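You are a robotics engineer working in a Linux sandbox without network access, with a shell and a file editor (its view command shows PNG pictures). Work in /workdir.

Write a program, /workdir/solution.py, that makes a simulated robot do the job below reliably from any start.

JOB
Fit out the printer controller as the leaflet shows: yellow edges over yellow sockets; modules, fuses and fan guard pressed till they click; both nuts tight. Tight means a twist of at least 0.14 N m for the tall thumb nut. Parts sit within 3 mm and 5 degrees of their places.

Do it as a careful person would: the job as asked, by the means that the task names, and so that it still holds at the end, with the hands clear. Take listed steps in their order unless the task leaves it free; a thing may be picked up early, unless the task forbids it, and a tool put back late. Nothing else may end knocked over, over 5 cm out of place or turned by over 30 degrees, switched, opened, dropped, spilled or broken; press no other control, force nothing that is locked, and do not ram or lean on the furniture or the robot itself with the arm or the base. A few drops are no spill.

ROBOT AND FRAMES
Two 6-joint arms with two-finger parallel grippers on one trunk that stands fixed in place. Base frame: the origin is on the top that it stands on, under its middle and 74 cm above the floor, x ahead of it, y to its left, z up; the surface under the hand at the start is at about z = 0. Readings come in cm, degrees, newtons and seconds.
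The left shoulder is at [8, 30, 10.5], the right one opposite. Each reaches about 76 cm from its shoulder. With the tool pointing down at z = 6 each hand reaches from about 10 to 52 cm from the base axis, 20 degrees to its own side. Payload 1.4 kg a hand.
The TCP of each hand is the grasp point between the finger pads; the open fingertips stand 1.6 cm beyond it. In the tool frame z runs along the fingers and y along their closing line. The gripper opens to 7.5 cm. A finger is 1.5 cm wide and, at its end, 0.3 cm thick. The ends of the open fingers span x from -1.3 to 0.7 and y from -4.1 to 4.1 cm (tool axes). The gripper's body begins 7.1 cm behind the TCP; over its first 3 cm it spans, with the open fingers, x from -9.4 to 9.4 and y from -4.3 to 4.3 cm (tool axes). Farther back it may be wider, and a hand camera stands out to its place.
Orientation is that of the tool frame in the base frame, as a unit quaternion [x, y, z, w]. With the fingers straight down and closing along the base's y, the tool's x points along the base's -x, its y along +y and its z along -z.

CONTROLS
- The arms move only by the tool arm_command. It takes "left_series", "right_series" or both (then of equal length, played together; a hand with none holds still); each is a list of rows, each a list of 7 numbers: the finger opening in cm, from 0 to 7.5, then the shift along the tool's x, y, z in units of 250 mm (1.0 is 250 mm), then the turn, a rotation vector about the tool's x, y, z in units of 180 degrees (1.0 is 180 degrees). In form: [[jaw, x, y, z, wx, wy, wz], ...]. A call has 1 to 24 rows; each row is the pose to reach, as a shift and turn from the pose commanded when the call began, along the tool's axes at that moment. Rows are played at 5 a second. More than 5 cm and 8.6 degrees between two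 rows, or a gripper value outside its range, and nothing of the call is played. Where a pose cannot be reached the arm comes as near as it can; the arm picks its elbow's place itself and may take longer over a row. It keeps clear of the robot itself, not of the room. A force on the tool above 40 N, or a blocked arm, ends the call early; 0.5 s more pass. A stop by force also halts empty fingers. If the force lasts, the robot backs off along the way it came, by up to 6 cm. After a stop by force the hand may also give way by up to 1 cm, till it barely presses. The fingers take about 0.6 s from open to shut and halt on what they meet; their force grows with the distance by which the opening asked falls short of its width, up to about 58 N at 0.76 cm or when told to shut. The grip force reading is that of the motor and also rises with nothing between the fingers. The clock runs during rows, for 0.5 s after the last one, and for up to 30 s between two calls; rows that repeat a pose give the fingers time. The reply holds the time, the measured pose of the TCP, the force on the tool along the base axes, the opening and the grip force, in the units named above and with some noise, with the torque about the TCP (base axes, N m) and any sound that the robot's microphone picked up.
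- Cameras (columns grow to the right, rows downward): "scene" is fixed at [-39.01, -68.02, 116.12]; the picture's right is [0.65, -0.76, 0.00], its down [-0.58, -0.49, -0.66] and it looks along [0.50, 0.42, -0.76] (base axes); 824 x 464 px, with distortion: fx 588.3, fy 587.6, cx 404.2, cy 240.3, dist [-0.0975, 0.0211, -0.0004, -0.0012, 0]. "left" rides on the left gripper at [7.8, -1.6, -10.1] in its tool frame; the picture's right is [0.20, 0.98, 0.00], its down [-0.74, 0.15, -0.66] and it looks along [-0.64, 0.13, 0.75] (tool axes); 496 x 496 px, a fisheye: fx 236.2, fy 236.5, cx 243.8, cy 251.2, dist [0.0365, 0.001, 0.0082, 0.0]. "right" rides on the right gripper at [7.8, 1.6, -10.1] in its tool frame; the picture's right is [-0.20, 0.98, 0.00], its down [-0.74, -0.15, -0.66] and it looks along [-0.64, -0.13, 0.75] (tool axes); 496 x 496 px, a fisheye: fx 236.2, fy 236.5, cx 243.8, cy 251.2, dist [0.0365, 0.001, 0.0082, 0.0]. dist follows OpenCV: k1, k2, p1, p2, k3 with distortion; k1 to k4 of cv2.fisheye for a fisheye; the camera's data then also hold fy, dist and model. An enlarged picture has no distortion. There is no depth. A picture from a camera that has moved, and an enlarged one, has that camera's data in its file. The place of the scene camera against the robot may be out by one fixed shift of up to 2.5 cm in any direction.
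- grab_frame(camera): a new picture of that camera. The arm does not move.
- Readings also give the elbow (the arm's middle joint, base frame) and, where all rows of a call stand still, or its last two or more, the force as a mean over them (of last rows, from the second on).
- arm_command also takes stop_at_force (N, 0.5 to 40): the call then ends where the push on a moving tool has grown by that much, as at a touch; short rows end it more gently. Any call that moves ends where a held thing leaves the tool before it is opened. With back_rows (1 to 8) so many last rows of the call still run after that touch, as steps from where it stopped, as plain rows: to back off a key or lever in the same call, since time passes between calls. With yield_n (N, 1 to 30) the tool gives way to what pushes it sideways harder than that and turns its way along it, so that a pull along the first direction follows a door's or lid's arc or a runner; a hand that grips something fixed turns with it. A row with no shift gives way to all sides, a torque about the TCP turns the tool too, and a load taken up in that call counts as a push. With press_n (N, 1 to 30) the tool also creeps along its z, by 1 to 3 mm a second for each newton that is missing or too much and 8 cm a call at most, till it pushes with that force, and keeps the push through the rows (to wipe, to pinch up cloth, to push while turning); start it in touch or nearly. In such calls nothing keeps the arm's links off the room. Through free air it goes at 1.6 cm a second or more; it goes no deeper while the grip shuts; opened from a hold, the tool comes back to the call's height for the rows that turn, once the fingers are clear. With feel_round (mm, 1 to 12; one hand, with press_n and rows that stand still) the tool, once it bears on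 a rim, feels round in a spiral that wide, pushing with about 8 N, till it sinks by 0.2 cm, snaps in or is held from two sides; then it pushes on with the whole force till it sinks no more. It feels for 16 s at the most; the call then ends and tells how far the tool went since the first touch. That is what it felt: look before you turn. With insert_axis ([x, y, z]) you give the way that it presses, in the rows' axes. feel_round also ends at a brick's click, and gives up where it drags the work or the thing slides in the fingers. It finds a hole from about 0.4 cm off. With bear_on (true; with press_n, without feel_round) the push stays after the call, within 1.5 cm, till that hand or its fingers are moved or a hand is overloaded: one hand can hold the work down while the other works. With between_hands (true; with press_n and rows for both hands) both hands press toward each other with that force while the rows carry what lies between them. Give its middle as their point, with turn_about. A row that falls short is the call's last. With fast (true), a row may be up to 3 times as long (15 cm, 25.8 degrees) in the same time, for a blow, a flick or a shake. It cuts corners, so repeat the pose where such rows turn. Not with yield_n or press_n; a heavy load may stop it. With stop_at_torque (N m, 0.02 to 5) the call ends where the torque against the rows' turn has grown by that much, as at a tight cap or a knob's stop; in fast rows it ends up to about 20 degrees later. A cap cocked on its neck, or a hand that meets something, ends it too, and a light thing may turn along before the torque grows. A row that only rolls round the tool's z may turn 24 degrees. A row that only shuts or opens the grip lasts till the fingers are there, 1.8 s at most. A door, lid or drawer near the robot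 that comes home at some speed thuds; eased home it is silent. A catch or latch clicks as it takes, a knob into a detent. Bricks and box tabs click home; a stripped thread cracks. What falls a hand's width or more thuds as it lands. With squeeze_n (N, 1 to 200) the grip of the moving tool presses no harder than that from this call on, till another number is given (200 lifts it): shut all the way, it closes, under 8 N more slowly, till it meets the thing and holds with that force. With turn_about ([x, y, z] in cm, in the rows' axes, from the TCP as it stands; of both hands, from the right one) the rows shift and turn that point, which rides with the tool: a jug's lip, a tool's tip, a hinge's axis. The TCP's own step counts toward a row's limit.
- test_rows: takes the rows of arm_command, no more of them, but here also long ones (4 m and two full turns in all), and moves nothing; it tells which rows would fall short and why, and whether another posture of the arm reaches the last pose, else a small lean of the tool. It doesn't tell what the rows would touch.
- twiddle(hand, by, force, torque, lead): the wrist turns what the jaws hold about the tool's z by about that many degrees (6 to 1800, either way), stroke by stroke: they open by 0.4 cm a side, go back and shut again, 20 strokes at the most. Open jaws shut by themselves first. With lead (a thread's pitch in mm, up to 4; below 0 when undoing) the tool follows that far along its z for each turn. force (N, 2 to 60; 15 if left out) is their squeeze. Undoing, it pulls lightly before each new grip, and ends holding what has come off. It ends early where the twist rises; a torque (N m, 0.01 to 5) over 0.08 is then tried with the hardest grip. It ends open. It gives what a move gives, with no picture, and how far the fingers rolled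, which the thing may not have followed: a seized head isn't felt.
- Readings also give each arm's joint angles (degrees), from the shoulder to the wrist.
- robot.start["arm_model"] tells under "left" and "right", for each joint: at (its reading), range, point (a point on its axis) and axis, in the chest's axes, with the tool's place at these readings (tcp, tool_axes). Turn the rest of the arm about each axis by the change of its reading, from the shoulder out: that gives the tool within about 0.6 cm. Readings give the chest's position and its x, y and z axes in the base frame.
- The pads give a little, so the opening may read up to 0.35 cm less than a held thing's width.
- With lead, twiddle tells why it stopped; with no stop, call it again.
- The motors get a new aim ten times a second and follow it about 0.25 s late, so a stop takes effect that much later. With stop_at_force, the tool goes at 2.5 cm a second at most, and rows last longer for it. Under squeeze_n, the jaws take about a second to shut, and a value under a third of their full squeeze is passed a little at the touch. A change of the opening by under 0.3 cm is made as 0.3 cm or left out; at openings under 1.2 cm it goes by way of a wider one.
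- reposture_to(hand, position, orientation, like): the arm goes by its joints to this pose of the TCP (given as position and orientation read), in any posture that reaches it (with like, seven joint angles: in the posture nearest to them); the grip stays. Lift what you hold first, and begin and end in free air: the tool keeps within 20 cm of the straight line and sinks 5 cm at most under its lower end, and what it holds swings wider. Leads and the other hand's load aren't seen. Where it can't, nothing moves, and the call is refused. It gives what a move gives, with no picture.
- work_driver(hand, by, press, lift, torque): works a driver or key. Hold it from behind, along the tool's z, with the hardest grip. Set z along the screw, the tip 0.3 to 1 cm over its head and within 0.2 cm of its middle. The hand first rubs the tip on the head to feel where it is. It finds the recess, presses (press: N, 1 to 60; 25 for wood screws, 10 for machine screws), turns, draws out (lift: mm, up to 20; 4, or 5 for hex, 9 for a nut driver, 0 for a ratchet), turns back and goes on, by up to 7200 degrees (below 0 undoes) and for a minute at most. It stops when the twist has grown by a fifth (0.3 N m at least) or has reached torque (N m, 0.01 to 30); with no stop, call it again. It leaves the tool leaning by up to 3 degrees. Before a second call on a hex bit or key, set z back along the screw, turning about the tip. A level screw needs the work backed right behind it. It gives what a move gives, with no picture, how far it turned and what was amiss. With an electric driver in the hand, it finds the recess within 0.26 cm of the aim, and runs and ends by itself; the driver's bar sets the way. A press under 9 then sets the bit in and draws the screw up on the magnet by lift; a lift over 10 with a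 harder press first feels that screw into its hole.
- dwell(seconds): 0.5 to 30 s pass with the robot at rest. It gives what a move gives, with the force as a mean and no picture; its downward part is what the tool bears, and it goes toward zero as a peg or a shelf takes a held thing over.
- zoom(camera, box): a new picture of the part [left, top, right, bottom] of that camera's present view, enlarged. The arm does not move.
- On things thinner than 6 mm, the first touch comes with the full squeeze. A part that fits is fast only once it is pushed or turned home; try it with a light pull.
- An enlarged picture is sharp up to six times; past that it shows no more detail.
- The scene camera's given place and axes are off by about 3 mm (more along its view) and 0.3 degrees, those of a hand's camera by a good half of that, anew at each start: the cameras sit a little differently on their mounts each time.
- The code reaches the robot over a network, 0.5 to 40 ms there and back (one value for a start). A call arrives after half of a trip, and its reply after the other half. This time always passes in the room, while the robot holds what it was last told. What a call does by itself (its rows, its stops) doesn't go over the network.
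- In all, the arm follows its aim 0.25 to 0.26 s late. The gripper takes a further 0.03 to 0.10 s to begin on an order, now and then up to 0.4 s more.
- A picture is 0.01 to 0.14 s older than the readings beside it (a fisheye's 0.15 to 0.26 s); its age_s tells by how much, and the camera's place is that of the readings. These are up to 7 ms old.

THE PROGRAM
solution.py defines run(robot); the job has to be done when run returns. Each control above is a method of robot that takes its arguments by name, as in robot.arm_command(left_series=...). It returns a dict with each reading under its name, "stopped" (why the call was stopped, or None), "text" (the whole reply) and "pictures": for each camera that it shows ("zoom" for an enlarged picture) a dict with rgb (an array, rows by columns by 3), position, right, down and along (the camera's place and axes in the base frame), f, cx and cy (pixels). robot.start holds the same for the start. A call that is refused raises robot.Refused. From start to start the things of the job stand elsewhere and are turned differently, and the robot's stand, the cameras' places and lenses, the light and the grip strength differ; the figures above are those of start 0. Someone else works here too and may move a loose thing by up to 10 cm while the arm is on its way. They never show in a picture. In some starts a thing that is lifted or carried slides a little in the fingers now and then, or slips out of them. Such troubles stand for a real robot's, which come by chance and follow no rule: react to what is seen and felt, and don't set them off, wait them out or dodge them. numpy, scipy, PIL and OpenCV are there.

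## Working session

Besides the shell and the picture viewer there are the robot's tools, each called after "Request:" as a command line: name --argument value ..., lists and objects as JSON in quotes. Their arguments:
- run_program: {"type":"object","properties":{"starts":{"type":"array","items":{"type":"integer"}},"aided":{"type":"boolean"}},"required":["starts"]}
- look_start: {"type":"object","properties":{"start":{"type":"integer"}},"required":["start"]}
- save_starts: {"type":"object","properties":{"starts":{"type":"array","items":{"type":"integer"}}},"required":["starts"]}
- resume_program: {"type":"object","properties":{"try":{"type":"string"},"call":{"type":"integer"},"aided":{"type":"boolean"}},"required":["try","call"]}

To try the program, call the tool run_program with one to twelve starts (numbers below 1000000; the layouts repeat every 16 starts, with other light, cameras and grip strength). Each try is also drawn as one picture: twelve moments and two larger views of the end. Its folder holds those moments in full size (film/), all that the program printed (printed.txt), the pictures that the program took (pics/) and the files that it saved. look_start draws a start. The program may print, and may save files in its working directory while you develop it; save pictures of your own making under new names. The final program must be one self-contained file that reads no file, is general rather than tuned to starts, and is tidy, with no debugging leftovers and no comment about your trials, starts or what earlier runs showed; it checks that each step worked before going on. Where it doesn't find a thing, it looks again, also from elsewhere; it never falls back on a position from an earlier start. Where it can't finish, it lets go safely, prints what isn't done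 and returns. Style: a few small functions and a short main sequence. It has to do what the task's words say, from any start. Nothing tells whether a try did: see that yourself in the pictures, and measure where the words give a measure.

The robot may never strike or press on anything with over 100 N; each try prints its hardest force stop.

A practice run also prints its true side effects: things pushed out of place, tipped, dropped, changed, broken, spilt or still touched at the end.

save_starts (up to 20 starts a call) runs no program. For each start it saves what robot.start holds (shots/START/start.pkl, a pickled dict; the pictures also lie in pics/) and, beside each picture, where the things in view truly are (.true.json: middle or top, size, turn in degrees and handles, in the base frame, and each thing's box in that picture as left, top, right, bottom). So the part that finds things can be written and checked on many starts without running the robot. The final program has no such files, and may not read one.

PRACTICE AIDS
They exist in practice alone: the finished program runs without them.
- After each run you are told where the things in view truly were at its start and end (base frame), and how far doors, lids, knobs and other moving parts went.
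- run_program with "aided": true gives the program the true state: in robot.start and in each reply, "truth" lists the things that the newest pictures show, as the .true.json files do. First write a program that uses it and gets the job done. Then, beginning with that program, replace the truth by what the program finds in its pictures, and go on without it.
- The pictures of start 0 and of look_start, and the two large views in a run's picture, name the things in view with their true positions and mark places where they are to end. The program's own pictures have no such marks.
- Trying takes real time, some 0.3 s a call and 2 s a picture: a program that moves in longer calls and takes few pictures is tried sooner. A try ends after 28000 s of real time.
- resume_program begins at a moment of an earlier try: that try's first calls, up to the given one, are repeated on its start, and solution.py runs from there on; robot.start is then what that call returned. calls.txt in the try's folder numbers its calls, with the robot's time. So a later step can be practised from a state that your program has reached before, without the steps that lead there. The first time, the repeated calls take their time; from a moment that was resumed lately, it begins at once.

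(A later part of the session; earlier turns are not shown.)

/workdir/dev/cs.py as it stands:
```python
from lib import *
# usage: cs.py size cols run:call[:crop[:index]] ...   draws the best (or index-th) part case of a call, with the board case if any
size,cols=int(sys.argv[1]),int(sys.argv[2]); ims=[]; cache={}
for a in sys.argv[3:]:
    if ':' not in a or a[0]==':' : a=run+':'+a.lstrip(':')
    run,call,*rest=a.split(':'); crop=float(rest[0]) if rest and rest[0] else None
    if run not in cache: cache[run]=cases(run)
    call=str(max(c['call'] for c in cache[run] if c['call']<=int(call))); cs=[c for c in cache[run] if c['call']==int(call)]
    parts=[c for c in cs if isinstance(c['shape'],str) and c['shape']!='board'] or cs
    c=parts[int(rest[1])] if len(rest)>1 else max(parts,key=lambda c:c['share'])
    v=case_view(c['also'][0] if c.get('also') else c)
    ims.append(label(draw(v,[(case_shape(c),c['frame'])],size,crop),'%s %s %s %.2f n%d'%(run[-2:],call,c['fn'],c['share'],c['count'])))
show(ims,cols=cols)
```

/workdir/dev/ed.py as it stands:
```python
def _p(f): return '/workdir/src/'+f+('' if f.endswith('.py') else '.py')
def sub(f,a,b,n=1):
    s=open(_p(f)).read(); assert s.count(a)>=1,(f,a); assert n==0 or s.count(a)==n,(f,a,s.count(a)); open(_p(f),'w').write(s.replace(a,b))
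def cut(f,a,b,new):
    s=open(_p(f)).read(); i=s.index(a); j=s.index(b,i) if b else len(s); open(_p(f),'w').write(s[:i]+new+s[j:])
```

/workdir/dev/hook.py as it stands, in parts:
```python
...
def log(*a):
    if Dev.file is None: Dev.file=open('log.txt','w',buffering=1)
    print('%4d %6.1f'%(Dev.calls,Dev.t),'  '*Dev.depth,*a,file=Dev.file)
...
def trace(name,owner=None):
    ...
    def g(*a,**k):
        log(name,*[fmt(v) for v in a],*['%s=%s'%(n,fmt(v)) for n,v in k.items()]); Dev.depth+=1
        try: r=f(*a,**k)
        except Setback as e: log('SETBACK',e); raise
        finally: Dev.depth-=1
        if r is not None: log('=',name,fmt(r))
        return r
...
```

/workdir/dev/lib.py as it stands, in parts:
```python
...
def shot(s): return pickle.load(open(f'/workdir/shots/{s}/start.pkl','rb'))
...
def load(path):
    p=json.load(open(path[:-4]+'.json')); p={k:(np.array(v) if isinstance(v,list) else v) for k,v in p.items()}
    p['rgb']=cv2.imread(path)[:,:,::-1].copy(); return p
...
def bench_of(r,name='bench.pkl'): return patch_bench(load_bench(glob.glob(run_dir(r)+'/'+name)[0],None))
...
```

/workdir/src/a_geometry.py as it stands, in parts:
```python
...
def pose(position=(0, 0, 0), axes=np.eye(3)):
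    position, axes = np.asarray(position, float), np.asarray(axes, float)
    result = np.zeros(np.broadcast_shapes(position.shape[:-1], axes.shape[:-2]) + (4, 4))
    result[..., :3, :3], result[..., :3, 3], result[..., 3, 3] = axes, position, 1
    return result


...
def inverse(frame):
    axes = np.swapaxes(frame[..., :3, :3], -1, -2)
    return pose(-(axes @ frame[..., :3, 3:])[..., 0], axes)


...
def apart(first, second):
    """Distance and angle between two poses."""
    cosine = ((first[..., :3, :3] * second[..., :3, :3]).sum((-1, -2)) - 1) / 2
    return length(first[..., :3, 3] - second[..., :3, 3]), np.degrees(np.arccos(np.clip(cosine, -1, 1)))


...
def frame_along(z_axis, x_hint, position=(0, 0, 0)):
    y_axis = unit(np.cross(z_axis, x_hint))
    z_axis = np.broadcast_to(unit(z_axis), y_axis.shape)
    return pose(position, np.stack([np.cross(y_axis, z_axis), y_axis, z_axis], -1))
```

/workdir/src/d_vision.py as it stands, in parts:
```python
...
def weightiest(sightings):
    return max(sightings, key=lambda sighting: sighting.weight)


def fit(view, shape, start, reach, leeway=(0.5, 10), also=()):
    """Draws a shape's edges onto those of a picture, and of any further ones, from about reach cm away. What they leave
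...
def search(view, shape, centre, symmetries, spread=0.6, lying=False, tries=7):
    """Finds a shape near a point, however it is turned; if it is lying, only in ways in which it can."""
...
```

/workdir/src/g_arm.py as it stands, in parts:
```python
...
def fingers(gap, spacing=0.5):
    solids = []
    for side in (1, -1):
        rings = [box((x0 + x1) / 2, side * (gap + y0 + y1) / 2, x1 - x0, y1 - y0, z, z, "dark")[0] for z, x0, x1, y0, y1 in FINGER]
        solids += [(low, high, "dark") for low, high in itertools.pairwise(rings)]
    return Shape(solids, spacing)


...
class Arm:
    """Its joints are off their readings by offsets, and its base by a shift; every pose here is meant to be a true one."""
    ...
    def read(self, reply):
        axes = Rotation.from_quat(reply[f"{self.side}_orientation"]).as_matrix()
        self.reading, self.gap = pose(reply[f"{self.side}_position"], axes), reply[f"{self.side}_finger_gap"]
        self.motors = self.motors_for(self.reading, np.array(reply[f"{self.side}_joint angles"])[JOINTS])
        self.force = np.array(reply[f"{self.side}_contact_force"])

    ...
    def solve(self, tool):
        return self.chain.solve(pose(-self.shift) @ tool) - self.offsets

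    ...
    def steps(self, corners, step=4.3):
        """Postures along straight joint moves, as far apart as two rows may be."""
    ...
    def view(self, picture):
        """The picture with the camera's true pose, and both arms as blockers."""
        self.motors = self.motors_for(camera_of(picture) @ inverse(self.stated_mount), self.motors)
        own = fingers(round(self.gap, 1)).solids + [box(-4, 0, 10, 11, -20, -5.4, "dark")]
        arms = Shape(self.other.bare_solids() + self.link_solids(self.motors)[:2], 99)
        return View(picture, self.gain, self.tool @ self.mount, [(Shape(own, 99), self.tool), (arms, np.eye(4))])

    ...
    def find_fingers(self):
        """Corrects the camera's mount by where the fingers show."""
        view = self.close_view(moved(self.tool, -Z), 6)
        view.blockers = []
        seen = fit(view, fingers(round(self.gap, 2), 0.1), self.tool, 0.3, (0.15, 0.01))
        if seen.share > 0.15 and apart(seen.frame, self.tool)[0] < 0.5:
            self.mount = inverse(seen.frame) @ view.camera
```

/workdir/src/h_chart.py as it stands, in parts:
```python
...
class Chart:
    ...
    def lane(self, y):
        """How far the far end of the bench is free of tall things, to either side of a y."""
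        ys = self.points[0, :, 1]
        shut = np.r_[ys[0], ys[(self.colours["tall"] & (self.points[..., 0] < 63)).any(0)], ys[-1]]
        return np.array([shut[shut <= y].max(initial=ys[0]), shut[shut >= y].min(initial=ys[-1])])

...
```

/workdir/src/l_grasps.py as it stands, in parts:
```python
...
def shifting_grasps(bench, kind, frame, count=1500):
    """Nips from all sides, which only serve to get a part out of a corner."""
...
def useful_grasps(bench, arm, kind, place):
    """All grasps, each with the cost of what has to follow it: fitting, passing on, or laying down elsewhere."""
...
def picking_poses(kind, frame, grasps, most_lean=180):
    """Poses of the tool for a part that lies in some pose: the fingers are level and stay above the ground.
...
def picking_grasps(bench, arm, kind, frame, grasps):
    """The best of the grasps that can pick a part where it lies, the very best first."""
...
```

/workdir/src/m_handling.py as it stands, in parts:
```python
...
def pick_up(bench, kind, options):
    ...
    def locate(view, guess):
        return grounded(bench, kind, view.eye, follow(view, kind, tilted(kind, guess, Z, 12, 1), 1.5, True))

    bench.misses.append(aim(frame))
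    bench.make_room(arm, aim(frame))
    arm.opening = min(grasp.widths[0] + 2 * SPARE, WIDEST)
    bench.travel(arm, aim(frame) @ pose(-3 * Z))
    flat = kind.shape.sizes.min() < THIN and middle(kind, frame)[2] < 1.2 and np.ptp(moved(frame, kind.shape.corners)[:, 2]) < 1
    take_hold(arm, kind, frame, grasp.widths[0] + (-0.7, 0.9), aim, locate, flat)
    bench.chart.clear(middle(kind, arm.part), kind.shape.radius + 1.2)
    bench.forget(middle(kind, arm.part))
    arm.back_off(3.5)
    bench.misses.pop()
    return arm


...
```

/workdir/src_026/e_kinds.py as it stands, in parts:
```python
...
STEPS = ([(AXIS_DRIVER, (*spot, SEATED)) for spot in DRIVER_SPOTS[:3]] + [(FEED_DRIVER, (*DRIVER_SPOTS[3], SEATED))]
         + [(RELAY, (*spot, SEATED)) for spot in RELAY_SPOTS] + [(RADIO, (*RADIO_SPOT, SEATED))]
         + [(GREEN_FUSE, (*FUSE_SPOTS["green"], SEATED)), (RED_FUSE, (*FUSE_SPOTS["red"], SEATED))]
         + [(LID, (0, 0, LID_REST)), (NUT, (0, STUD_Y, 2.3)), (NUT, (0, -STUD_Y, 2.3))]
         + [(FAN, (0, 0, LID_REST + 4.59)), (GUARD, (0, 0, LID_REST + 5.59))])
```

```bash
cd /workdir/dev; python - <<'EOF'
from ed import *
cut('g_arm','        seen = fit(view, fingers(round(self.gap, 2), 0.1)',None,'''        shape, starts = fingers(round(self.gap, 2), 0.1), self.tool @ pose(0.3 * np.array([0 * Y, Y, -Y, Z, -Z]))
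        seen = fit(view, shape, weightiest(fit(view, shape, start, 0.3, (0.3, 0.01)) for start in starts).frame, 0.1, (0.3, 0.01))
        if seen.share > 0.15 and apart(seen.frame, self.tool)[0] < 1:
            self.mount = inverse(seen.frame) @ view.camera
''')
EOF
tail -12 ../src/g_arm.py; ./lg 028_start94 99 262 1 150 | head -50
```

```text
        middle = np.clip(self.lens.project(local), half, size - half)
        box_ = [int(edge) for edge in (*(middle - half), *(middle + half))]
        return self.view(self.robot.zoom(camera=self.side, box=box_)["pictures"]["zoom"])

    def find_fingers(self):
        """Corrects the camera's mount by where the fingers show."""
        view = self.close_view(moved(self.tool, -Z), 6)
        view.blockers = []
        shape, starts = fingers(round(self.gap, 2), 0.1), self.tool @ pose(0.3 * np.array([0 * Y, Y, -Y, Z, -Z]))
        seen = fit(view, shape, weightiest(fit(view, shape, start, 0.3, (0.3, 0.01)) for start in starts).frame, 0.1, (0.3, 0.01))
        if seen.share > 0.15 and apart(seen.frame, self.tool)[0] < 1:
            self.mount = inverse(seen.frame) @ view.camera
99 miss [-0. -.02 -.05] [.2 0. -.2] v2
99 STEP 8
99 inspect left red fuse [53.75 12.75 .6]
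103 = identify (red fuse, [55.40 12.34 .07
116 SETBACK the fingers didnt meet a part
116 inspect left red fuse [54.5 12.59 .33]
119 = identify (red fuse, [55.67 12.54 .07
130 SETBACK the fingers didnt meet a part
130 inspect left red fuse [54.73 12.63 .32]
133 = identify (red fuse, [56.48 11.60 .09
145 SETBACK the fingers didnt meet a part
145 inspect left red fuse [55.62 11.24 .33]
148 = identify (red fuse, [56.28 11.19 .06
159 SETBACK the fingers didnt meet a part
159 inspect left red fuse [55.37 10.98 .32]
162 = identify (red fuse, [57.02 11.76 .10
178 hand_over left (-1.00, -5.60, 1.53)
178 lay_down left
183 inspect right red fuse [19.74 -.74 .6]
187 = identify (red fuse, [20.82 -.94 .08
201 hand_over left (-1.00, -5.60, 1.53)
223 miss [.19 -.07 2.35] [-1.5 .2 -0.] v2
228 miss [-.06 -.02 .83] [1.9 1.2 1.1] v2
233 miss [-.15 .05 .82] [.6 -.1 -.7] v2
237 miss [.11 -.08 .86] [-2.3 -.6 -.2] v2
241 miss [-.06 -.03 .88] [3. 1.3 1.9] v2
245 miss [.09 -.12 .87] [-2.7 -1.1 -1.7] v2
250 miss [-.1 .05 .91] [1.8 1. 1.8] v2
253 miss [-.04 .02 .57] [3. -.2 1.1] v2
254 r 6 press_n 15, feel_round 2 j.00 g.40 f55 p [33.05 -25. 4.54] F [-1 1 4] the right tool went since the first touch [.02, .02, -.56] | heard snap
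257 miss [-.06 .02 .04] [2.9 .2 1.7] v2
261 miss [-.02 0. -.04] [1.4 .6 .2] v2
```

```bash
cd /workdir/dev; ./lg 028_start94 103 172 3 150 | grep -v "search\|take_stock\|inspect" | head -75; python cs.py 250 6 028_start94:110 :112 :124 :126 :139 :141 :154 :156 :167 :169
```

```text
103 = identify (red fuse, [55.40 12.34 .07 z(-.96 .26 .07)])
104 l 11 j3.39 g3.38 f0 p [54.62 13.4 4.85] F [-6 1 -1]
104 take_hold left red fuse [55.40 12.34 .07 z(-.96 .26 .07)] [1.29 2.89] True
105 ~ track red fuse <[55.38 12.04 .25 z(-.96 .26 .07)] .54>
106 l 6 j3.39 g3.38 f0 p [54.53 13.6 3.53] F [4 0 0]
107 ~ track red fuse <[55.52 12.22 .37 z(-.96 .26 .06)] .56>
108 l 6 j3.39 g3.38 f0 p [54.86 13.83 3.87] F [-5 0 -1]
109 ~ track red fuse <[55.52 12.30 .21 z(-.96 .25 .07)] .58>
110 l 8 j3.39 g3.38 f0 p [54.48 13.41 1.88] F [4 0 2]
111 l 6 j3.39 g3.38 f0 p [54.87 13.06 2.06] F [1 0 0]
111 = close_in [55.52 12.30 .21 z(-.96 .25 .07)]
112 l 5 press_n 1 j3.39 g3.38 f0 p [54.9 13.01 1.82] F [4 2 5]
113 l 2 j.00 g1.15 f55 p [54.61 12.97 1.9] F [3 0 4]
114 l 2 j.00 g1.15 f55 p [54.63 12.95 1.9] F [2 0 4]
115 l 2 j3.39 g3.35 f0 p [54.62 12.99 1.95] F [0 1 0]
116 l 7 j3.39 g3.35 f0 p [54.96 14.23 5.51] F [-2 0 -1]
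116 SETBACK the fingers didnt meet a part
117 l 16 j3.39 g3.35 f0 p [47.23 24.8 15.7] F [0 0 1]
119 = identify (red fuse, [55.67 12.54 .07 z(-.99 .09 .05)])
120 l 17 j3.35 g3.35 f0 p [45.07 19.83 13.68] F [-3 0 0]
121 l 17 j3.35 g3.35 f0 p [54.3 15.47 3.83] F [-4 0 -1]
121 take_hold left red fuse [55.67 12.54 .07 z(-.99 .09 .05)] [1.25 2.85] True
122 ~ track red fuse <[55.84 11.79 -.22 z(-.99 .09 .04)] .48>
123 l 6 j3.35 g3.35 f0 p [54.53 14.57 3.02] F [2 0 1]
124 ~ track red fuse <[55.87 11.83 -.15 z(-.99 .09 .04)] .45>
125 l 7 j3.35 g3.35 f0 p [54.62 13.18 1.83] F [-1 0 1]
126 l 6 j3.35 g3.35 f0 p [54.68 13.26 1.84] F [1 0 1]
126 = close_in [55.76 12.56 .09 z(-.99 .09 .04)]
127 l 5 press_n 1 j3.35 g3.35 f0 p [54.55 13.27 1.73] F [1 1 4]
128 l 2 j.00 g.00 f42 p [54.51 13.23 1.71] F [-5 1 1]
129 l 2 j3.35 g3.40 f0 p [54.51 13.26 1.77] F [2 1 2]
130 l 7 j3.35 g3.40 f0 p [54.77 16.16 4.55] F [-1 -1 -2]
130 SETBACK the fingers didnt meet a part
131 l 21 j3.35 g3.40 f0 p [46.31 4.5 11.09] F [-2 4 1]
133 = identify (red fuse, [56.48 11.60 .09 z(-.92 -.39 .04)])
134 l 23 j3.41 g3.40 f0 p [41.48 11.17 12.18] F [4 -1 1]
135 l 22 j3.41 g3.40 f0 p [55.04 13.56 4.57] F [-4 0 1]
135 take_hold left red fuse [56.48 11.60 .09 z(-.92 -.39 .04)] [1.31 2.91] True
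136 ~ track red fuse <[56.14 11.20 -.15 z(-.92 -.39 .05)] .61>
137 l 6 j3.41 g3.40 f0 p [55.17 12.52 3.41] F [-2 0 0]
138 ~ track red fuse <[56.12 11.17 -.23 z(-.92 -.39 .08)] .62>
138 ~ track red fuse <[56.15 11.18 .05 z(-.93 -.37 .04)] .58>
139 l 7 j3.41 g3.40 f0 p [55.37 11.42 2.13] F [-1 0 0]
140 l 6 j3.41 g3.40 f0 p [55.46 11.57 2.09] F [-4 0 2]
140 = close_in [56.16 11.20 .19 z(-.92 -.39 .08)]
141 l 5 press_n 1 j3.41 g3.40 f0 p [55.34 11.53 2.01] F [-3 0 3]
142 l 2 j.00 g1.10 f55 p [55.18 11.43 2.13] F [-2 0 1]
143 l 2 j.00 g1.10 f55 p [55.19 11.43 2.13] F [-4 0 0]
144 l 2 j3.41 g3.40 f0 p [55.16 11.48 1.98] F [1 0 0]
145 l 7 j3.41 g3.40 f0 p [55.15 13.75 5.17] F [3 0 -1]
145 SETBACK the fingers didnt meet a part
146 l 15 j3.41 g3.40 f0 p [46.27 16.17 12.48] F [2 0 -1]
148 = identify (red fuse, [56.28 11.19 .06 z(-.97 -.22 .06)])
149 l 23 j3.43 g3.40 f0 p [54.19 13.09 4.16] F [-4 1 0]
149 take_hold left red fuse [56.28 11.19 .06 z(-.97 -.22 .06)] [1.33 2.93] True
150 ~ track red fuse <[56.71 10.72 -.27 z(-.98 -.21 .04)] .43>
151 l 6 j3.43 g3.40 f0 p [54.4 12.55 3.52] F [-2 1 1]
152 ~ track red fuse <[56.69 10.79 -.22 z(-.98 -.21 .03)] .44>
153 l 7 j3.43 g3.40 f0 p [54.92 11.39 2.07] F [-3 1 1]
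154 l 6 j3.43 g3.40 f0 p [54.93 11.7 1.97] F [3 -1 2]
154 = close_in [56.21 11.51 .10 z(-.98 -.21 .03)]
155 l 5 press_n 1 j3.43 g3.40 f1 p [54.9 11.65 1.89] F [0 1 7]
156 l 2 j.00 g1.10 f55 p [55.25 11.55 2.12] F [-1 0 3]
157 l 2 j.00 g1.10 f55 p [55.25 11.55 2.12] F [-1 0 2]
158 l 2 j3.43 g3.40 f0 p [55.26 11.65 2.03] F [0 1 0]
159 l 7 j3.43 g3.40 f0 p [54.02 14.21 4.37] F [1 0 -1]
159 SETBACK the fingers didnt meet a part
160 l 12 j3.43 g3.40 f0 p [46.46 11.41 14.47] F [0 -1 -1]
162 = identify (red fuse, [57.02 11.76 .10 z(-.91 -.40 .04)])
163 l 16 j3.44 g3.40 f0 p [47.95 11.3 10.96] F [-3 0 0]
164 l 16 j3.44 g3.40 f0 p [55.86 13.54 4.91] F [-4 0 0]
164 take_hold left red fuse [57.02 11.76 .10 z(-.91 -.40 .04)] [1.34 2.94] True
165 ~ track red fuse <[56.73 11.41 .18 z(-.92 -.39 .04)] .57>
165 ~ track red fuse <[56.73 11.41 .19 z(-.92 -.39 .04)] .56>
166 l 7 j3.44 g3.40 f0 p [55.96 11.73 3.93] F [-5 1 -1]
```

View /workdir/pics/m.png

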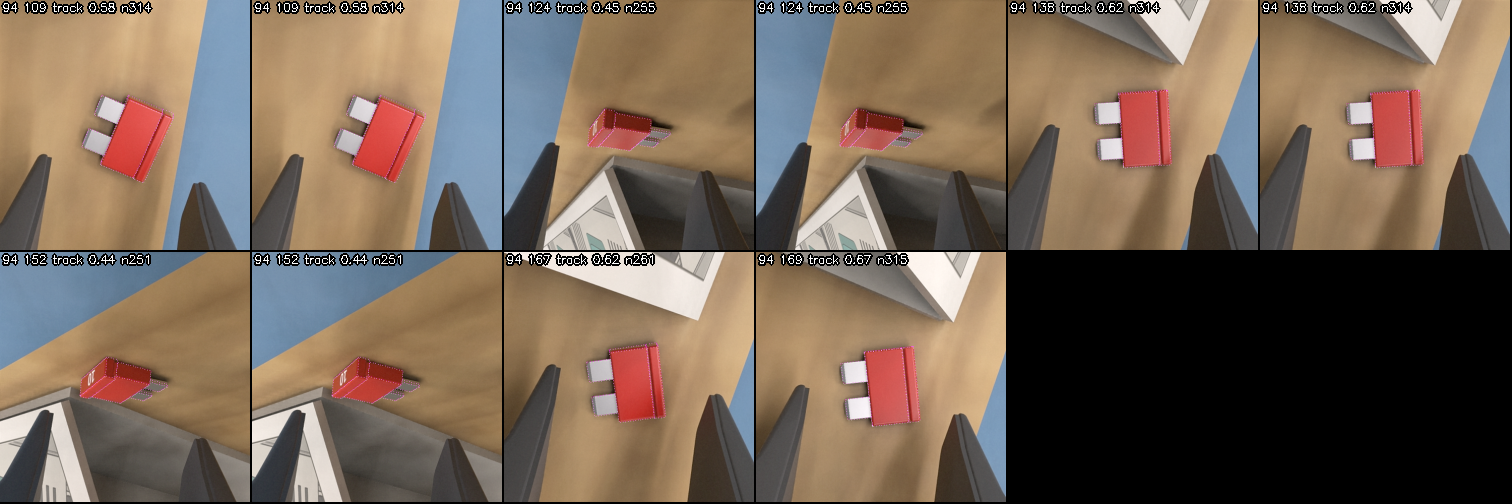

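```bash
cd /workdir/dev; python - <<'EOF'
from ed import *
sub('m_handling','grasp.widths[0] + (-0.7, 0.9), aim','grasp.widths[0] + (-1 if flat else -0.7, 0.9), aim')
EOF
cat > q14.py <<'EOF'
import re,glob,sys
for run in sorted(glob.glob('/workdir/runs/%s_*'%sys.argv[1])):
    out=[];step=None;cur=None;gap={}
    for l in open(run+'/log.txt'):
        if m:=re.search(r'STEP (\d+)',l): step=int(m[1])
        if m:=re.search(r'\. arm ([lr]) .*gap (\S+) grip (\d+)',l):
            if int(m[3])>30: held=float(m[2])
        if step in (7,8):
            if 'carry_out' in l and '=' not in l: cur=[step,held,0,'?']; out.append(cur)
            if cur and re.search(r'\bmiss \[',l): cur[2]+=1
            if cur and cur[3]=='?' and 'SETBACK' in l: cur[3]='X'
            if cur and 'DONE' in l: cur[3]='ok'; cur=None
    print(run[-11:],' '.join('S%d:%.1f:%d:%s'%tuple(o) for o in out))
EOF
python q14.py '02[678]'
```

```text
026_start34 S7:0.4:6:ok S8:0.4:7:X S8:0.4:9:ok
026_start48 
026_start49 
026_start53 S7:0.4:3:X S7:0.4:21:ok S8:0.4:10:ok
026_start54 S7:0.4:6:ok S8:0.4:8:ok
026_start55 S7:1.8:6:ok S8:0.4:5:ok
026_start56 S7:0.4:7:ok S8:0.4:6:ok
026_start58 S7:0.4:23:ok
026_start59 S7:0.4:7:ok S8:1.8:6:ok
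026_start60 
026_start61 S7:0.4:6:ok
026_start63 S7:0.4:6:ok S8:0.4:5:ok
027_start64 S7:0.4:5:ok S8:1.8:0:? S8:1.8:0:?
027_start65 S7:0.4:6:ok S8:0.4:6:ok
027_start67 S7:0.4:7:ok S8:0.4:9:ok
027_start68 S7:0.4:18:X S7:0.4:3:X S7:0.4:0:X S7:0.4:0:X S7:0.4:0:X S7:0.4:0:X S7:0.4:0:X S7:0.4:0:X S7:0.4:0:X S7:0.4:0:X S7:0.4:0:X S7:0.4:0:X S7:0.4:0:X S7:0.4:0:X S7:0.4:0:X S7:0.4:0:X S7:0.4:0:X S7:0.4:0:X S7:0.4:0:X S7:0.4:0:X
027_start72 S7:0.4:5:ok S8:0.4:22:ok
027_start73 
027_start74 S7:1.8:11:ok
027_start75 
027_start76 
027_start77 
027_start78 S7:0.4:6:X S7:0.4:0:X S7:0.4:0:X S7:0.4:0:X S7:0.4:0:X S7:0.4:0:X S7:0.4:0:X S7:0.4:0:X S7:0.4:1:X S7:0.4:0:X S7:0.4:0:X S7:0.4:0:X S7:0.4:0:X S7:0.4:1:X S7:0.8:0:X S7:0.4:6:ok S8:0.4:6:ok
027_start79 S7:0.4:5:ok S8:0.4:5:ok
28_start100 S7:0.4:11:ok
28_start106 S8:0.4:6:ok S7:0.4:7:ok
28_start111 S8:1.8:6:ok
28_start122 S8:0.4:8:ok S7:0.4:6:ok
28_start138 S8:0.4:7:ok S7:0.4:7:ok
28_start154 S8:0.4:7:ok S7:0.4:7:ok
028_start80 S8:0.4:1:X S8:0.4:9:X S8:0.4:4:X S8:1.8:2:X S8:1.8:5:X S8:1.8:0:ok S8:1.8:0:? S8:1.8:0:? S8:1.8:0:?
028_start88 S8:0.4:5:ok
028_start90 S8:0.4:5:ok S7:0.0:0:? S7:0.0:0:?
028_start94 S7:0.4:5:ok S8:0.4:10:ok
028_start95 S8:0.4:4:X S8:0.4:6:ok
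028_start96 S8:0.4:7:ok S7:0.4:8:ok
```

```bash
cd /workdir; cat src/o_main.py src/k_finding.py src/e_kinds.py; cat dev/r_full.py dev/build.py
```

```text
# ---------------------------------------------------------------- the job

def take_stock(bench):
    """A part that has slipped out is to be looked for under the hand that had it, and no empty hand stays shut."""
    for arm in bench.arms:
        if arm.load:
            try:
                arm.grip(0)
            except Setback:
                bench.note(np.r_[middle(arm.load, arm.part)[:2], 0.6], arm.load)
                arm.load = None
        if not arm.load and not arm.opening:
            let_go(arm)


def persist(bench, action, tries):
    """Does something, and takes it up again after each setback."""
    for _ in range(tries - 1):
        try:
            return action()
        except Setback:
            take_stock(bench)
    return action()


def do_step(bench, kind, place):
    options = {arm: useful_grasps(bench, arm, kind, place) for arm in bench.arms}
    persist(bench, lambda: Fitting(bench, *fetch(bench, kind, place, options)).carry_out(), 20)
    bench.fitted.append((kind, place))
    bench.chart.mark(board_shape(bench), bench.board, bench.leaflet)


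def clear_hands(bench):
    """Lays down what is still held, and takes both hands away from the work."""
    take_stock(bench)
    for arm in bench.arms:
        with contextlib.suppress(Setback):
            if arm.load:
                persist(bench, lambda: arm.load and lay_down(bench, arm, {each: top_grasps(arm.load) for each in bench.arms}), 3)
            persist(bench, lambda: bench.park(arm), 3)


def run(robot):
    bench = Bench(robot)
    try:
        first_look(bench, robot.start["pictures"])
        persist(bench, lambda: get_bearings(bench), 3)
        for kind, place in STEPS:
            do_step(bench, kind, place)
    except (Setback, DeadEnd) as trouble:
        print(f"Stopped, as {trouble}. Not fitted:", ", ".join(kind.name for kind, _ in STEPS[len(bench.fitted):]))
    clear_hands(bench)
# ---------------------------------------------------------------- finding a part

SURE, LIKELY, SEEN = 0.42, 0.3, 0.25  # shares of a part's edges that show: beyond doubt, enough to name it, enough to follow it
STRAY_CELL = 0.1


def middle(kind, frame):
    return moved(frame, kind.shape.centre)


def look_at(bench, arm, point, nearest):
    """Brings a camera near a point, somewhat aslant and from a new side, and takes what it shows into the chart."""
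    if abs(point[1] - arm.other.tool[1, 3]) < 45:
        bench.park(arm.other)
    tools = bench.viewpoints(arm, point, (nearest, 48), count=8000)
    rays = (tools @ arm.mount)[:, :3, 3] - point
    stale = sum(np.maximum(30 - angle_between(rays, ray), 0) / 7 for spot, ray in bench.looks if length(spot - point) < 3)
    bench.go_to_best(arm, tools, bench.effort(arm, tools) + (length(rays) / 17) ** 3 + abs(angle_between(rays, Z) - 25) / 8 + stale)
    bench.looks.append((point, moved(arm.tool, arm.mount[:3, 3]) - point))
    bench.chart.add(bench_view(bench, arm))


def grounded(bench, kind, eye, frame):
    """A pose slid along the line of sight till the part rests on what is under it."""
    centre, lowest = middle(kind, frame), moved(frame, kind.shape.corners)[:, 2].min()
    rise = np.clip(lowest, -0.1, bench.chart.ground(centre, kind.shape.radius) + 0.1) - lowest
    return pose((centre - eye) * rise / (centre - eye)[2]) @ frame


def lookalikes(kind):
    return [other for other in KINDS if other is kind or any({kind, other} <= group for group in ALIKE)]


def is_loose(bench, kind, eye, frame):
    """Whether a part could be lying like this, and isn't one of those that have been fitted."""
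    centre = middle(kind, frame)
    offsets = [middle(other, bench.board @ pose(place)) - centre for other, place in bench.fitted if other in lookalikes(kind)]
    return (apart(frame, grounded(bench, kind, eye, frame))[0] < 0.07 * length(centre - eye)
            and all(length(offset) > 1.8 or length(np.cross(offset, unit(centre - eye))) > 0.8 for offset in offsets))


def shows_its_colour(view, kind, frame):
    odds = dict(zip(np.array(COLOURS)[np.unique(kind.shape.colours)], colour_odds(view, kind.shape, frame)))
    telling = odds.get(next(iter(kind.looks)))
    return telling is None or telling.sum() > 0.7 * max(len(telling), 12)


def identify(bench, arm, kind, point):
    """The kind of the part at a point, which is thought to be of the kind given, and its pose; or None, None."""
    view, best = arm.close_view(point, 1.2 * kind.shape.radius + 2), (0, None, None)
    for other in lookalikes(kind):
        centre = point + (other.lying_height - 0.6) * Z
        seen = search(view, other.shape, centre, other.symmetries, 0.8 + 0.15 * other.shape.radius, True)
        worth, odds = merit(view, other.shape, seen), np.concatenate(colour_odds(view, other.shape, seen.frame))
        if (worth > (LIKELY if other.shape.radius < 2.5 else SURE) and odds.mean() > 0.2 and shows_its_colour(view, other, seen.frame)
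                and is_loose(bench, other, view.eye, seen.frame)):
            likes = grounded(bench, other, view.eye, seen.frame) @ other.likenesses
            best = max(best, (worth * odds.mean() * other.shape.radius, other, likes[likes[:, 2, 2].argmax()]), key=lambda entry: entry[0])
    return best[1:]


def inspect(bench, arm, kind, point):
    """Looks for a part about a point; gives its pose, or None. What else is found there is noted."""
    look_at(bench, arm, point, 30 if kind is LID else 20)
    nearby = [spot for spot in bench.chart.spots(kind) if length(spot[:2] - point[:2]) < 2 + 0.3 * kind.shape.radius]
    point = min(nearby, key=lambda spot: length(spot - point), default=point)
    found, frame = identify(bench, arm, kind, point)
    bench.note(point if found is None else middle(found, frame) - (found.lying_height - 0.6) * Z, found)
    return frame if found is kind else None


def unexplained(view, shape, frame, kind):
    """Points just over the board's shape where a picture shows a kind's colours though it shouldn't, the largest patch
    first. The board's lettering, which is thin and bright, and the lid's open hood are left out."""
    eye, points = moved(inverse(frame), view.eye), moved(pose(2 * Z) @ turn(Z, 30), grid(round(26 / STRAY_CELL), STRAY_CELL))
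    depths, colours = (values.reshape(*points.shape[:2], 1) for values in shape.cast(eye, (points - eye).reshape(-1, 3)))
    hits = eye + np.minimum(depths, 9) * (points - eye)
    expected = cv2.dilate((colours == np.arange(len(COLOURS))).astype(np.uint8), np.ones((5, 5)))
    rgb = view.sample(view.pixels(moved(frame, points)), 1)
    alike = likeness(cv2.morphologyEx(rgb, cv2.MORPH_OPEN, np.ones((5, 5))), RANGES)
    own = [colour for colour in np.unique(kind.shape.colours) if COLOURS[colour] not in ("light", "hole")]
    odd = ((expected * alike).max(-1) < 0.15) & (alike[..., own].max(-1) > 0.6)
    odd &= (abs(hits) < (6.7, 10.3, LID_REST + 4)).all(-1) & view.shows(moved(frame, points), 6)
    odd = cv2.morphologyEx(odd.astype(np.uint8), cv2.MORPH_OPEN, np.ones((3, 3)))
    count, labels = cv2.connectedComponents(cv2.dilate(odd, np.ones((5, 5))))
    patches = sorted((hits[labels * odd == label] for label in range(1, count)), key=len, reverse=True)
    return [moved(frame, patch.mean(0) + 0.65 * unit(eye - patch.mean(0))) for patch in patches if len(patch) * STRAY_CELL ** 2 > 0.7]


def strays(bench, kind):
    """Looks for a part that may have fallen onto the board."""
    shape, centre = board_shape(bench), moved(bench.board, 2 * Z)
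    arm = bench.nearest(centre)
    try:
        look_at(bench, arm, centre, 24)
    except NoWay:
        return []
    view = arm.close_view(centre, 14)
    return unexplained(view, shape, track(view, shape, [bench.board], 1.0, leeway=(0.5, 1)).frame, kind)


def leads(bench, kind):
    """Points to look at, each chosen when the last has failed: where a kind was seen, then the board if it is gone from
    there, then likely spots that haven't been looked at; then the like on a new chart."""
    def noted():
        return [point for point, found in bench.notes[::-1] if found is kind]

    for count in range(3):
        if count:
            chart_anew(bench)
        if count or noted():
            yield from noted()[:1]
            for _ in range(2):
                yield from strays(bench, kind)[:2]
        for _ in range(9):
            spots = [spot for spot in bench.chart.spots(kind) if all(length(spot[:2] - point[:2]) > 2.2 for point, _ in bench.notes)]
            yield from (noted() + spots)[:1]


def find(bench, kind):
    """A loose part's pose, and the arm that saw it."""
    for point in leads(bench, kind):
        arm = bench.nearest(point)
        bench.note(point, None)
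        with contextlib.suppress(NoWay):
            frame = inspect(bench, arm, kind, point)
            if frame is not None:
                return arm, frame
    raise DeadEnd("a part isn't to be found")


def tilted(kind, frame, axis, step, count):
    """A pose, and the same turned about its middle by up to so many steps either way."""
    return turn(axis, step * np.array(sorted(range(-count, count + 1), key=abs)), middle(kind, frame)) @ frame


def follow(view, kind, guesses, spread, lying=False):
    """A part's pose near the first of some guesses."""
    shape, guess = kind.shape, guesses[0]

    def oddness(frame):
        return lying * shape.tilt(frame) + min(apart(like(kind, frame, guess), guess)[1], 50)

    seen = track(view, shape, guesses, spread, tries=3)
    if lying and shape.tilt(seen.frame) > 8:
        seen = ranked(view, shape, [seen, track(view, shape, [shape.laid_level(seen.frame)], 0.8)], oddness)[0]
    if seen.share < SURE * kind.clarity:
        seen = ranked(view, shape, [seen, search(view, shape, middle(kind, guess), kind.symmetries, spread, lying)], oddness)[0]
    if kind.ways_round == 1:
        turned = fit(view, shape, seen.frame @ turn(Z, 180, shape.centre * (0, 1, 0)), 0.1)
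        seen = turned if turned.share > seen.share + 0.06 else seen
    if seen.share < SEEN * kind.clarity or colour_match(view, shape, seen.frame) < 0.005:
        raise Setback("a part is out of sight")
    return like(kind, seen.frame, guess)


def like(kind, frame, guess):
    """Of the poses in which a part looks the same as in one, the nearest to a guess."""
    likes = frame @ kind.likenesses
    return likes[apart(likes, guess)[1].argmin()]
# ---------------------------------------------------------------- kinds of parts, and the leaflet's steps

def turns(count):
    return turn(Z, np.arange(count) * 360 / count)


@dataclass(eq=False)
class Kind:
    name: str
    shape: Shape
    looks: dict  # square cm of each colour that it shows on the chart, the telling one first
    lying_height: float  # of its middle, as it lies about
    top: tuple  # taken from above: the height of the fingertips, and its widths along x and y there
    side: tuple = ()  # taken from the side: the height of the fingers' edge, and its widths there
    ways_round: int = 1  # in how many turns about its z it fits
    entry: float = 0.6  # how far above its place it first meets what takes it
    clicks: bool = True
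    rises: tuple = (0,)  # how much higher it may also be taken from above
    most_lean: float = 42  # of the tool that fits it
    reversible: bool = False
    seating: float = 0.35  # how far above its place it may be, once it has gone in
    clarity: float = 1  # how well its edges show

    @property
    def symmetries(self):
        return turns(self.ways_round)

    @property
    def likenesses(self):
        """All turns that leave it looking the same."""
        return np.concatenate([self.symmetries @ turn(X, flip, self.shape.centre) for flip in (0, 180)[: 1 + self.reversible]])


def driver(name, colour):
    return Kind(name, Shape(driver_solids(colour)), {colour: 2.2, "yellow": 0.6}, 0.9, (1.4, 1.4, 1.07), (1.2, 2.03, 1.51), rises=(0, 0.25))


def fuse(colour):
    return Kind(f"{colour} fuse", Shape(fuse_solids(colour), 0.07), {colour: 2.2}, 0.4, (1.25, 0.5, 1.9), (1.15, 0.38, 1.9), 2, rises=(0, 0.15))


AXIS_DRIVER, FEED_DRIVER = driver("axis driver", "blue"), driver("feed driver", "red")
GREEN_FUSE, RED_FUSE = fuse("green"), fuse("red")
RELAY = Kind("relay", Shape(relay_solids()), dict(dull=3.8, yellow=0.2), 0.9, (1.55, 1.87, 1.56), (1.4, 1.87, 1.56), rises=(0, 0.25))
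RADIO = Kind("radio", Shape(radio_solids()), dict(blue=1.8, dull=4.3), 0.9, (0.35, 2.89, 2.39), (1.2, 2.89, 2.39), rises=(0, 0.35))
LID = Kind("lid", Shape(lid_solids(), 0.2), dict(teal=12, dull=3), 3.1, (3.45, 4.8, 4.8), (), 2, 1.47, False)
NUT = Kind("thumb nut", Shape(nut_solids()), dict(dull=6, yellow=0.3), 1, (2.9, 1.92, 1.92), (2.2, 1.92, 1.92), 24, 0.8, False,
           most_lean=7, seating=0.68, clarity=0.65)
FAN = Kind("fan", Shape(fan_solids()), dict(dull=13), 0.5, (0.15, 4.02, 4.02), (0.9, 4.02, 4.02), 4, 1.6, False)
GUARD = Kind("fan guard", Shape(guard_solids()), dict(yellow=17), 0.4, (0.12, 4.2, 4.2), (), 2, reversible=True)
KINDS = [AXIS_DRIVER, FEED_DRIVER, RELAY, RADIO, GREEN_FUSE, RED_FUSE, LID, NUT, FAN, GUARD]
ALIKE = [{AXIS_DRIVER, RADIO, RELAY, NUT, FAN}, {FEED_DRIVER, RED_FUSE}]
BOARD = Shape(board_solids(), 0.15)
LEAFLET = Shape(placed(turn(Y, -63), [box(14.85, 0, 29.7, 42, -0.1, 0, "light")]), 0.5)

LID_REST = 1.6
STEPS = ([(AXIS_DRIVER, (*spot, SEATED)) for spot in DRIVER_SPOTS[:3]] + [(FEED_DRIVER, (*DRIVER_SPOTS[3], SEATED))]
         + [(RELAY, (*spot, SEATED)) for spot in RELAY_SPOTS] + [(RADIO, (*RADIO_SPOT, SEATED))]
         + [(GREEN_FUSE, (*FUSE_SPOTS["green"], SEATED)), (RED_FUSE, (*FUSE_SPOTS["red"], SEATED))]
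         + [(LID, (0, 0, LID_REST)), (NUT, (0, STUD_Y, 2.3)), (NUT, (0, -STUD_Y, 2.3))]
         + [(FAN, (0, 0, LID_REST + 4.59)), (GUARD, (0, 0, LID_REST + 5.59))])
TRACED+='find strays inspect identify pick_up close_in take_hold look_in_hand hand_over lay_down fetch chart_anew Bench.park Fitting.carry_out Fitting.post_watcher Fitting.press_home Fitting.screw_down Fitting.tighten take_stock clear_hands'.split()
_sight=Fitting.sight
def _logged(s):
    v=_sight(s); m=to_twist(inverse(s.goal)@s.part); log('miss',m[:3],np.round(np.degrees(m[3:]),1),'views',len(v),'held',fmt(s.arm.held)); return v
Fitting.sight=_logged
_step=do_step
def do_step(bench,kind,place):
    n=STEPS.index((kind,place)); save_bench(bench,'bench%d_%d.pkl'%(n,Dev.calls)); log('STEP',n); _step(bench,kind,place); log('DONE',n)
_run=run
def run(robot): Dev.limit=2000; dev_run(robot,_run)
_play=Arm.play
def _logged_play(s,postures,**k):
    m0,l0=s.motors.copy(),s.lead.copy(); _play(s,postures,**k)
    with open('moves.pkl','ab') as f: pickle.dump(dict(side=s.side,m0=m0,l0=l0,path=np.array(postures),m1=s.motors.copy(),call=Dev.calls,force=s.force),f)
Arm.play=_logged_play
"""build.py [final | EXTRA.py ...]: src/*.py -> solution.py, with the tracing hook unless final."""
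import glob,sys
parts=[open(f).read().strip('\n') for f in sorted(glob.glob('/workdir/src/*.py'))]
args=sys.argv[1:]
if args!=['final']: parts+=[open('/workdir/dev/'+f).read() for f in ['hook.py']+args]
text='\n\n\n'.join(parts)+'\n'
compile(text,'solution.py','exec'); open('/workdir/solution.py','w').write(text); print(text.count('\n'),'lines')
```

```bash
cd /workdir/dev; python - <<'EOF'
from ed import *
sub('o_main','''def take_stock(bench):''','''SETBACKS = (Setback, ValueError, IndexError)  # the latter are reckonings that have nothing to go on


def take_stock(bench):''')
sub('o_main','''        except Setback:
            take_stock(bench)
    return action()''','''        except SETBACKS:
            take_stock(bench)
    return action()''')
sub('o_main','''        with contextlib.suppress(Setback):
            if arm.load:''','''        with contextlib.suppress(*SETBACKS):
            if arm.load:''')
sub('o_main','except (Setback, DeadEnd) as trouble','except (*SETBACKS, DeadEnd) as trouble')
s=open('hook.py').read()
s=s.replace("""        except Setback as e: log('SETBACK',e); raise
""","""        except Setback as e: log('SETBACK',e); raise
        except (ValueError,IndexError) as e: log('SETBACK Error',traceback.format_exc()); raise
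""")
open('hook.py','w').write(s)
EOF
cd ..; python dev/build.py r_full.py; cd dev; export OMP_NUM_THREADS=1; python - <<'EOF'
from lib import *
b=bench_of('028_start90','bench8_*.pkl'); L=b.arms[0]
kind,place=STEPS[8]; t=time.time()
frame=frame_along((-.46,-.89,.05),(0,.06,1),(60.81,27.93,.1))
opt={a:useful_grasps(b,a,kind,place) for a in b.arms}
g=picking_grasps(b,L,kind,frame,opt[L]+shifting_grasps(b,kind,frame)); print(g.costs[:5],time.time()-t)
T=picking_poses(kind,frame,g[:3])[0]; print(L.solve(T),L.solve(T@pose(-3*Z)))
print(len(L.steps([np.array([-14,71,25,74,55,86.]),np.array([-26,0,123,19,51,112.])])))
class R:
    start=shot(0); Refused=Exception
    def zoom(s,camera,box): return dict(pictures=dict(zoom=load('/workdir/runs/028_start80/my/00%d_zoom.png'%(1+(camera=='right')))))
a=Arm(R(),'left'); a.other=Arm(R(),'right'); m=a.mount; a.find_fingers(); print((inverse(m)@a.mount)[:3,3])
EOF
```

```text
2371 lines
[] 2.250460147857666
[] []
14
[ 0.05 -0.14 -0.03]
```

```bash
cd /workdir/dev; export OMP_NUM_THREADS=1; python - <<'EOF'
from lib import *
for r,f in (('028_start90','bench7_*.pkl'),('028_start106','bench7_*.pkl')):
  b=bench_of(r,f); L=b.arms[0]; b.misses=[]; print(b.chart.lane(28))
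  kind,place=STEPS[8]; t=time.time()
  opt={a:useful_grasps(b,a,kind,place) for a in b.arms}
  for p in ((60.81,27.93,.1),(62,28,.1),(64,29,.1)):
    frame=frame_along((-.46,-.89,.05),(0,.06,1),p)
    g=picking_grasps(b,L,kind,frame,opt[L]+shifting_grasps(b,kind,frame)); print(g.costs[:5])
    T=picking_poses(kind,frame,g[:1])[0]; print(L.solve(T),L.solve(T@pose(-3*Z)))
EOF
```

```text
[-60.    68.75]
[51.14]
[[-11.56  47.59  76.74  38.48  53.23 111.42]] [[-13.73  44.95  75.71  43.69  52.77 108.8 ]]
[49.74]
[[-10.52  49.03  71.72  42.13  57.74 113.77]] [[-12.41  46.32  70.65  47.03  57.33 111.61]]
[48.35 48.41 48.49]
[[ -4.72  45.12  72.45  25.35  59.84 -37.25]] [[ -6.48  40.66  74.92  28.18  58.89 -38.94]]
[-60.75  69.  ]
[50.46]
[[-11.94  47.41  76.69  39.09  54.   111.11]] [[-14.06  44.75  75.61  44.28  53.56 108.58]]
[52.46 58.62]
[[-10.97  54.04  62.82  49.54  55.79 106.64]] [[-12.89  51.97  60.85  54.82  55.49 104.38]]
[47.87]
[[-11.46  55.48  59.91  48.23  57.37 112.22]] [[-13.27  53.02  58.65  53.03  57.   110.14]]
```

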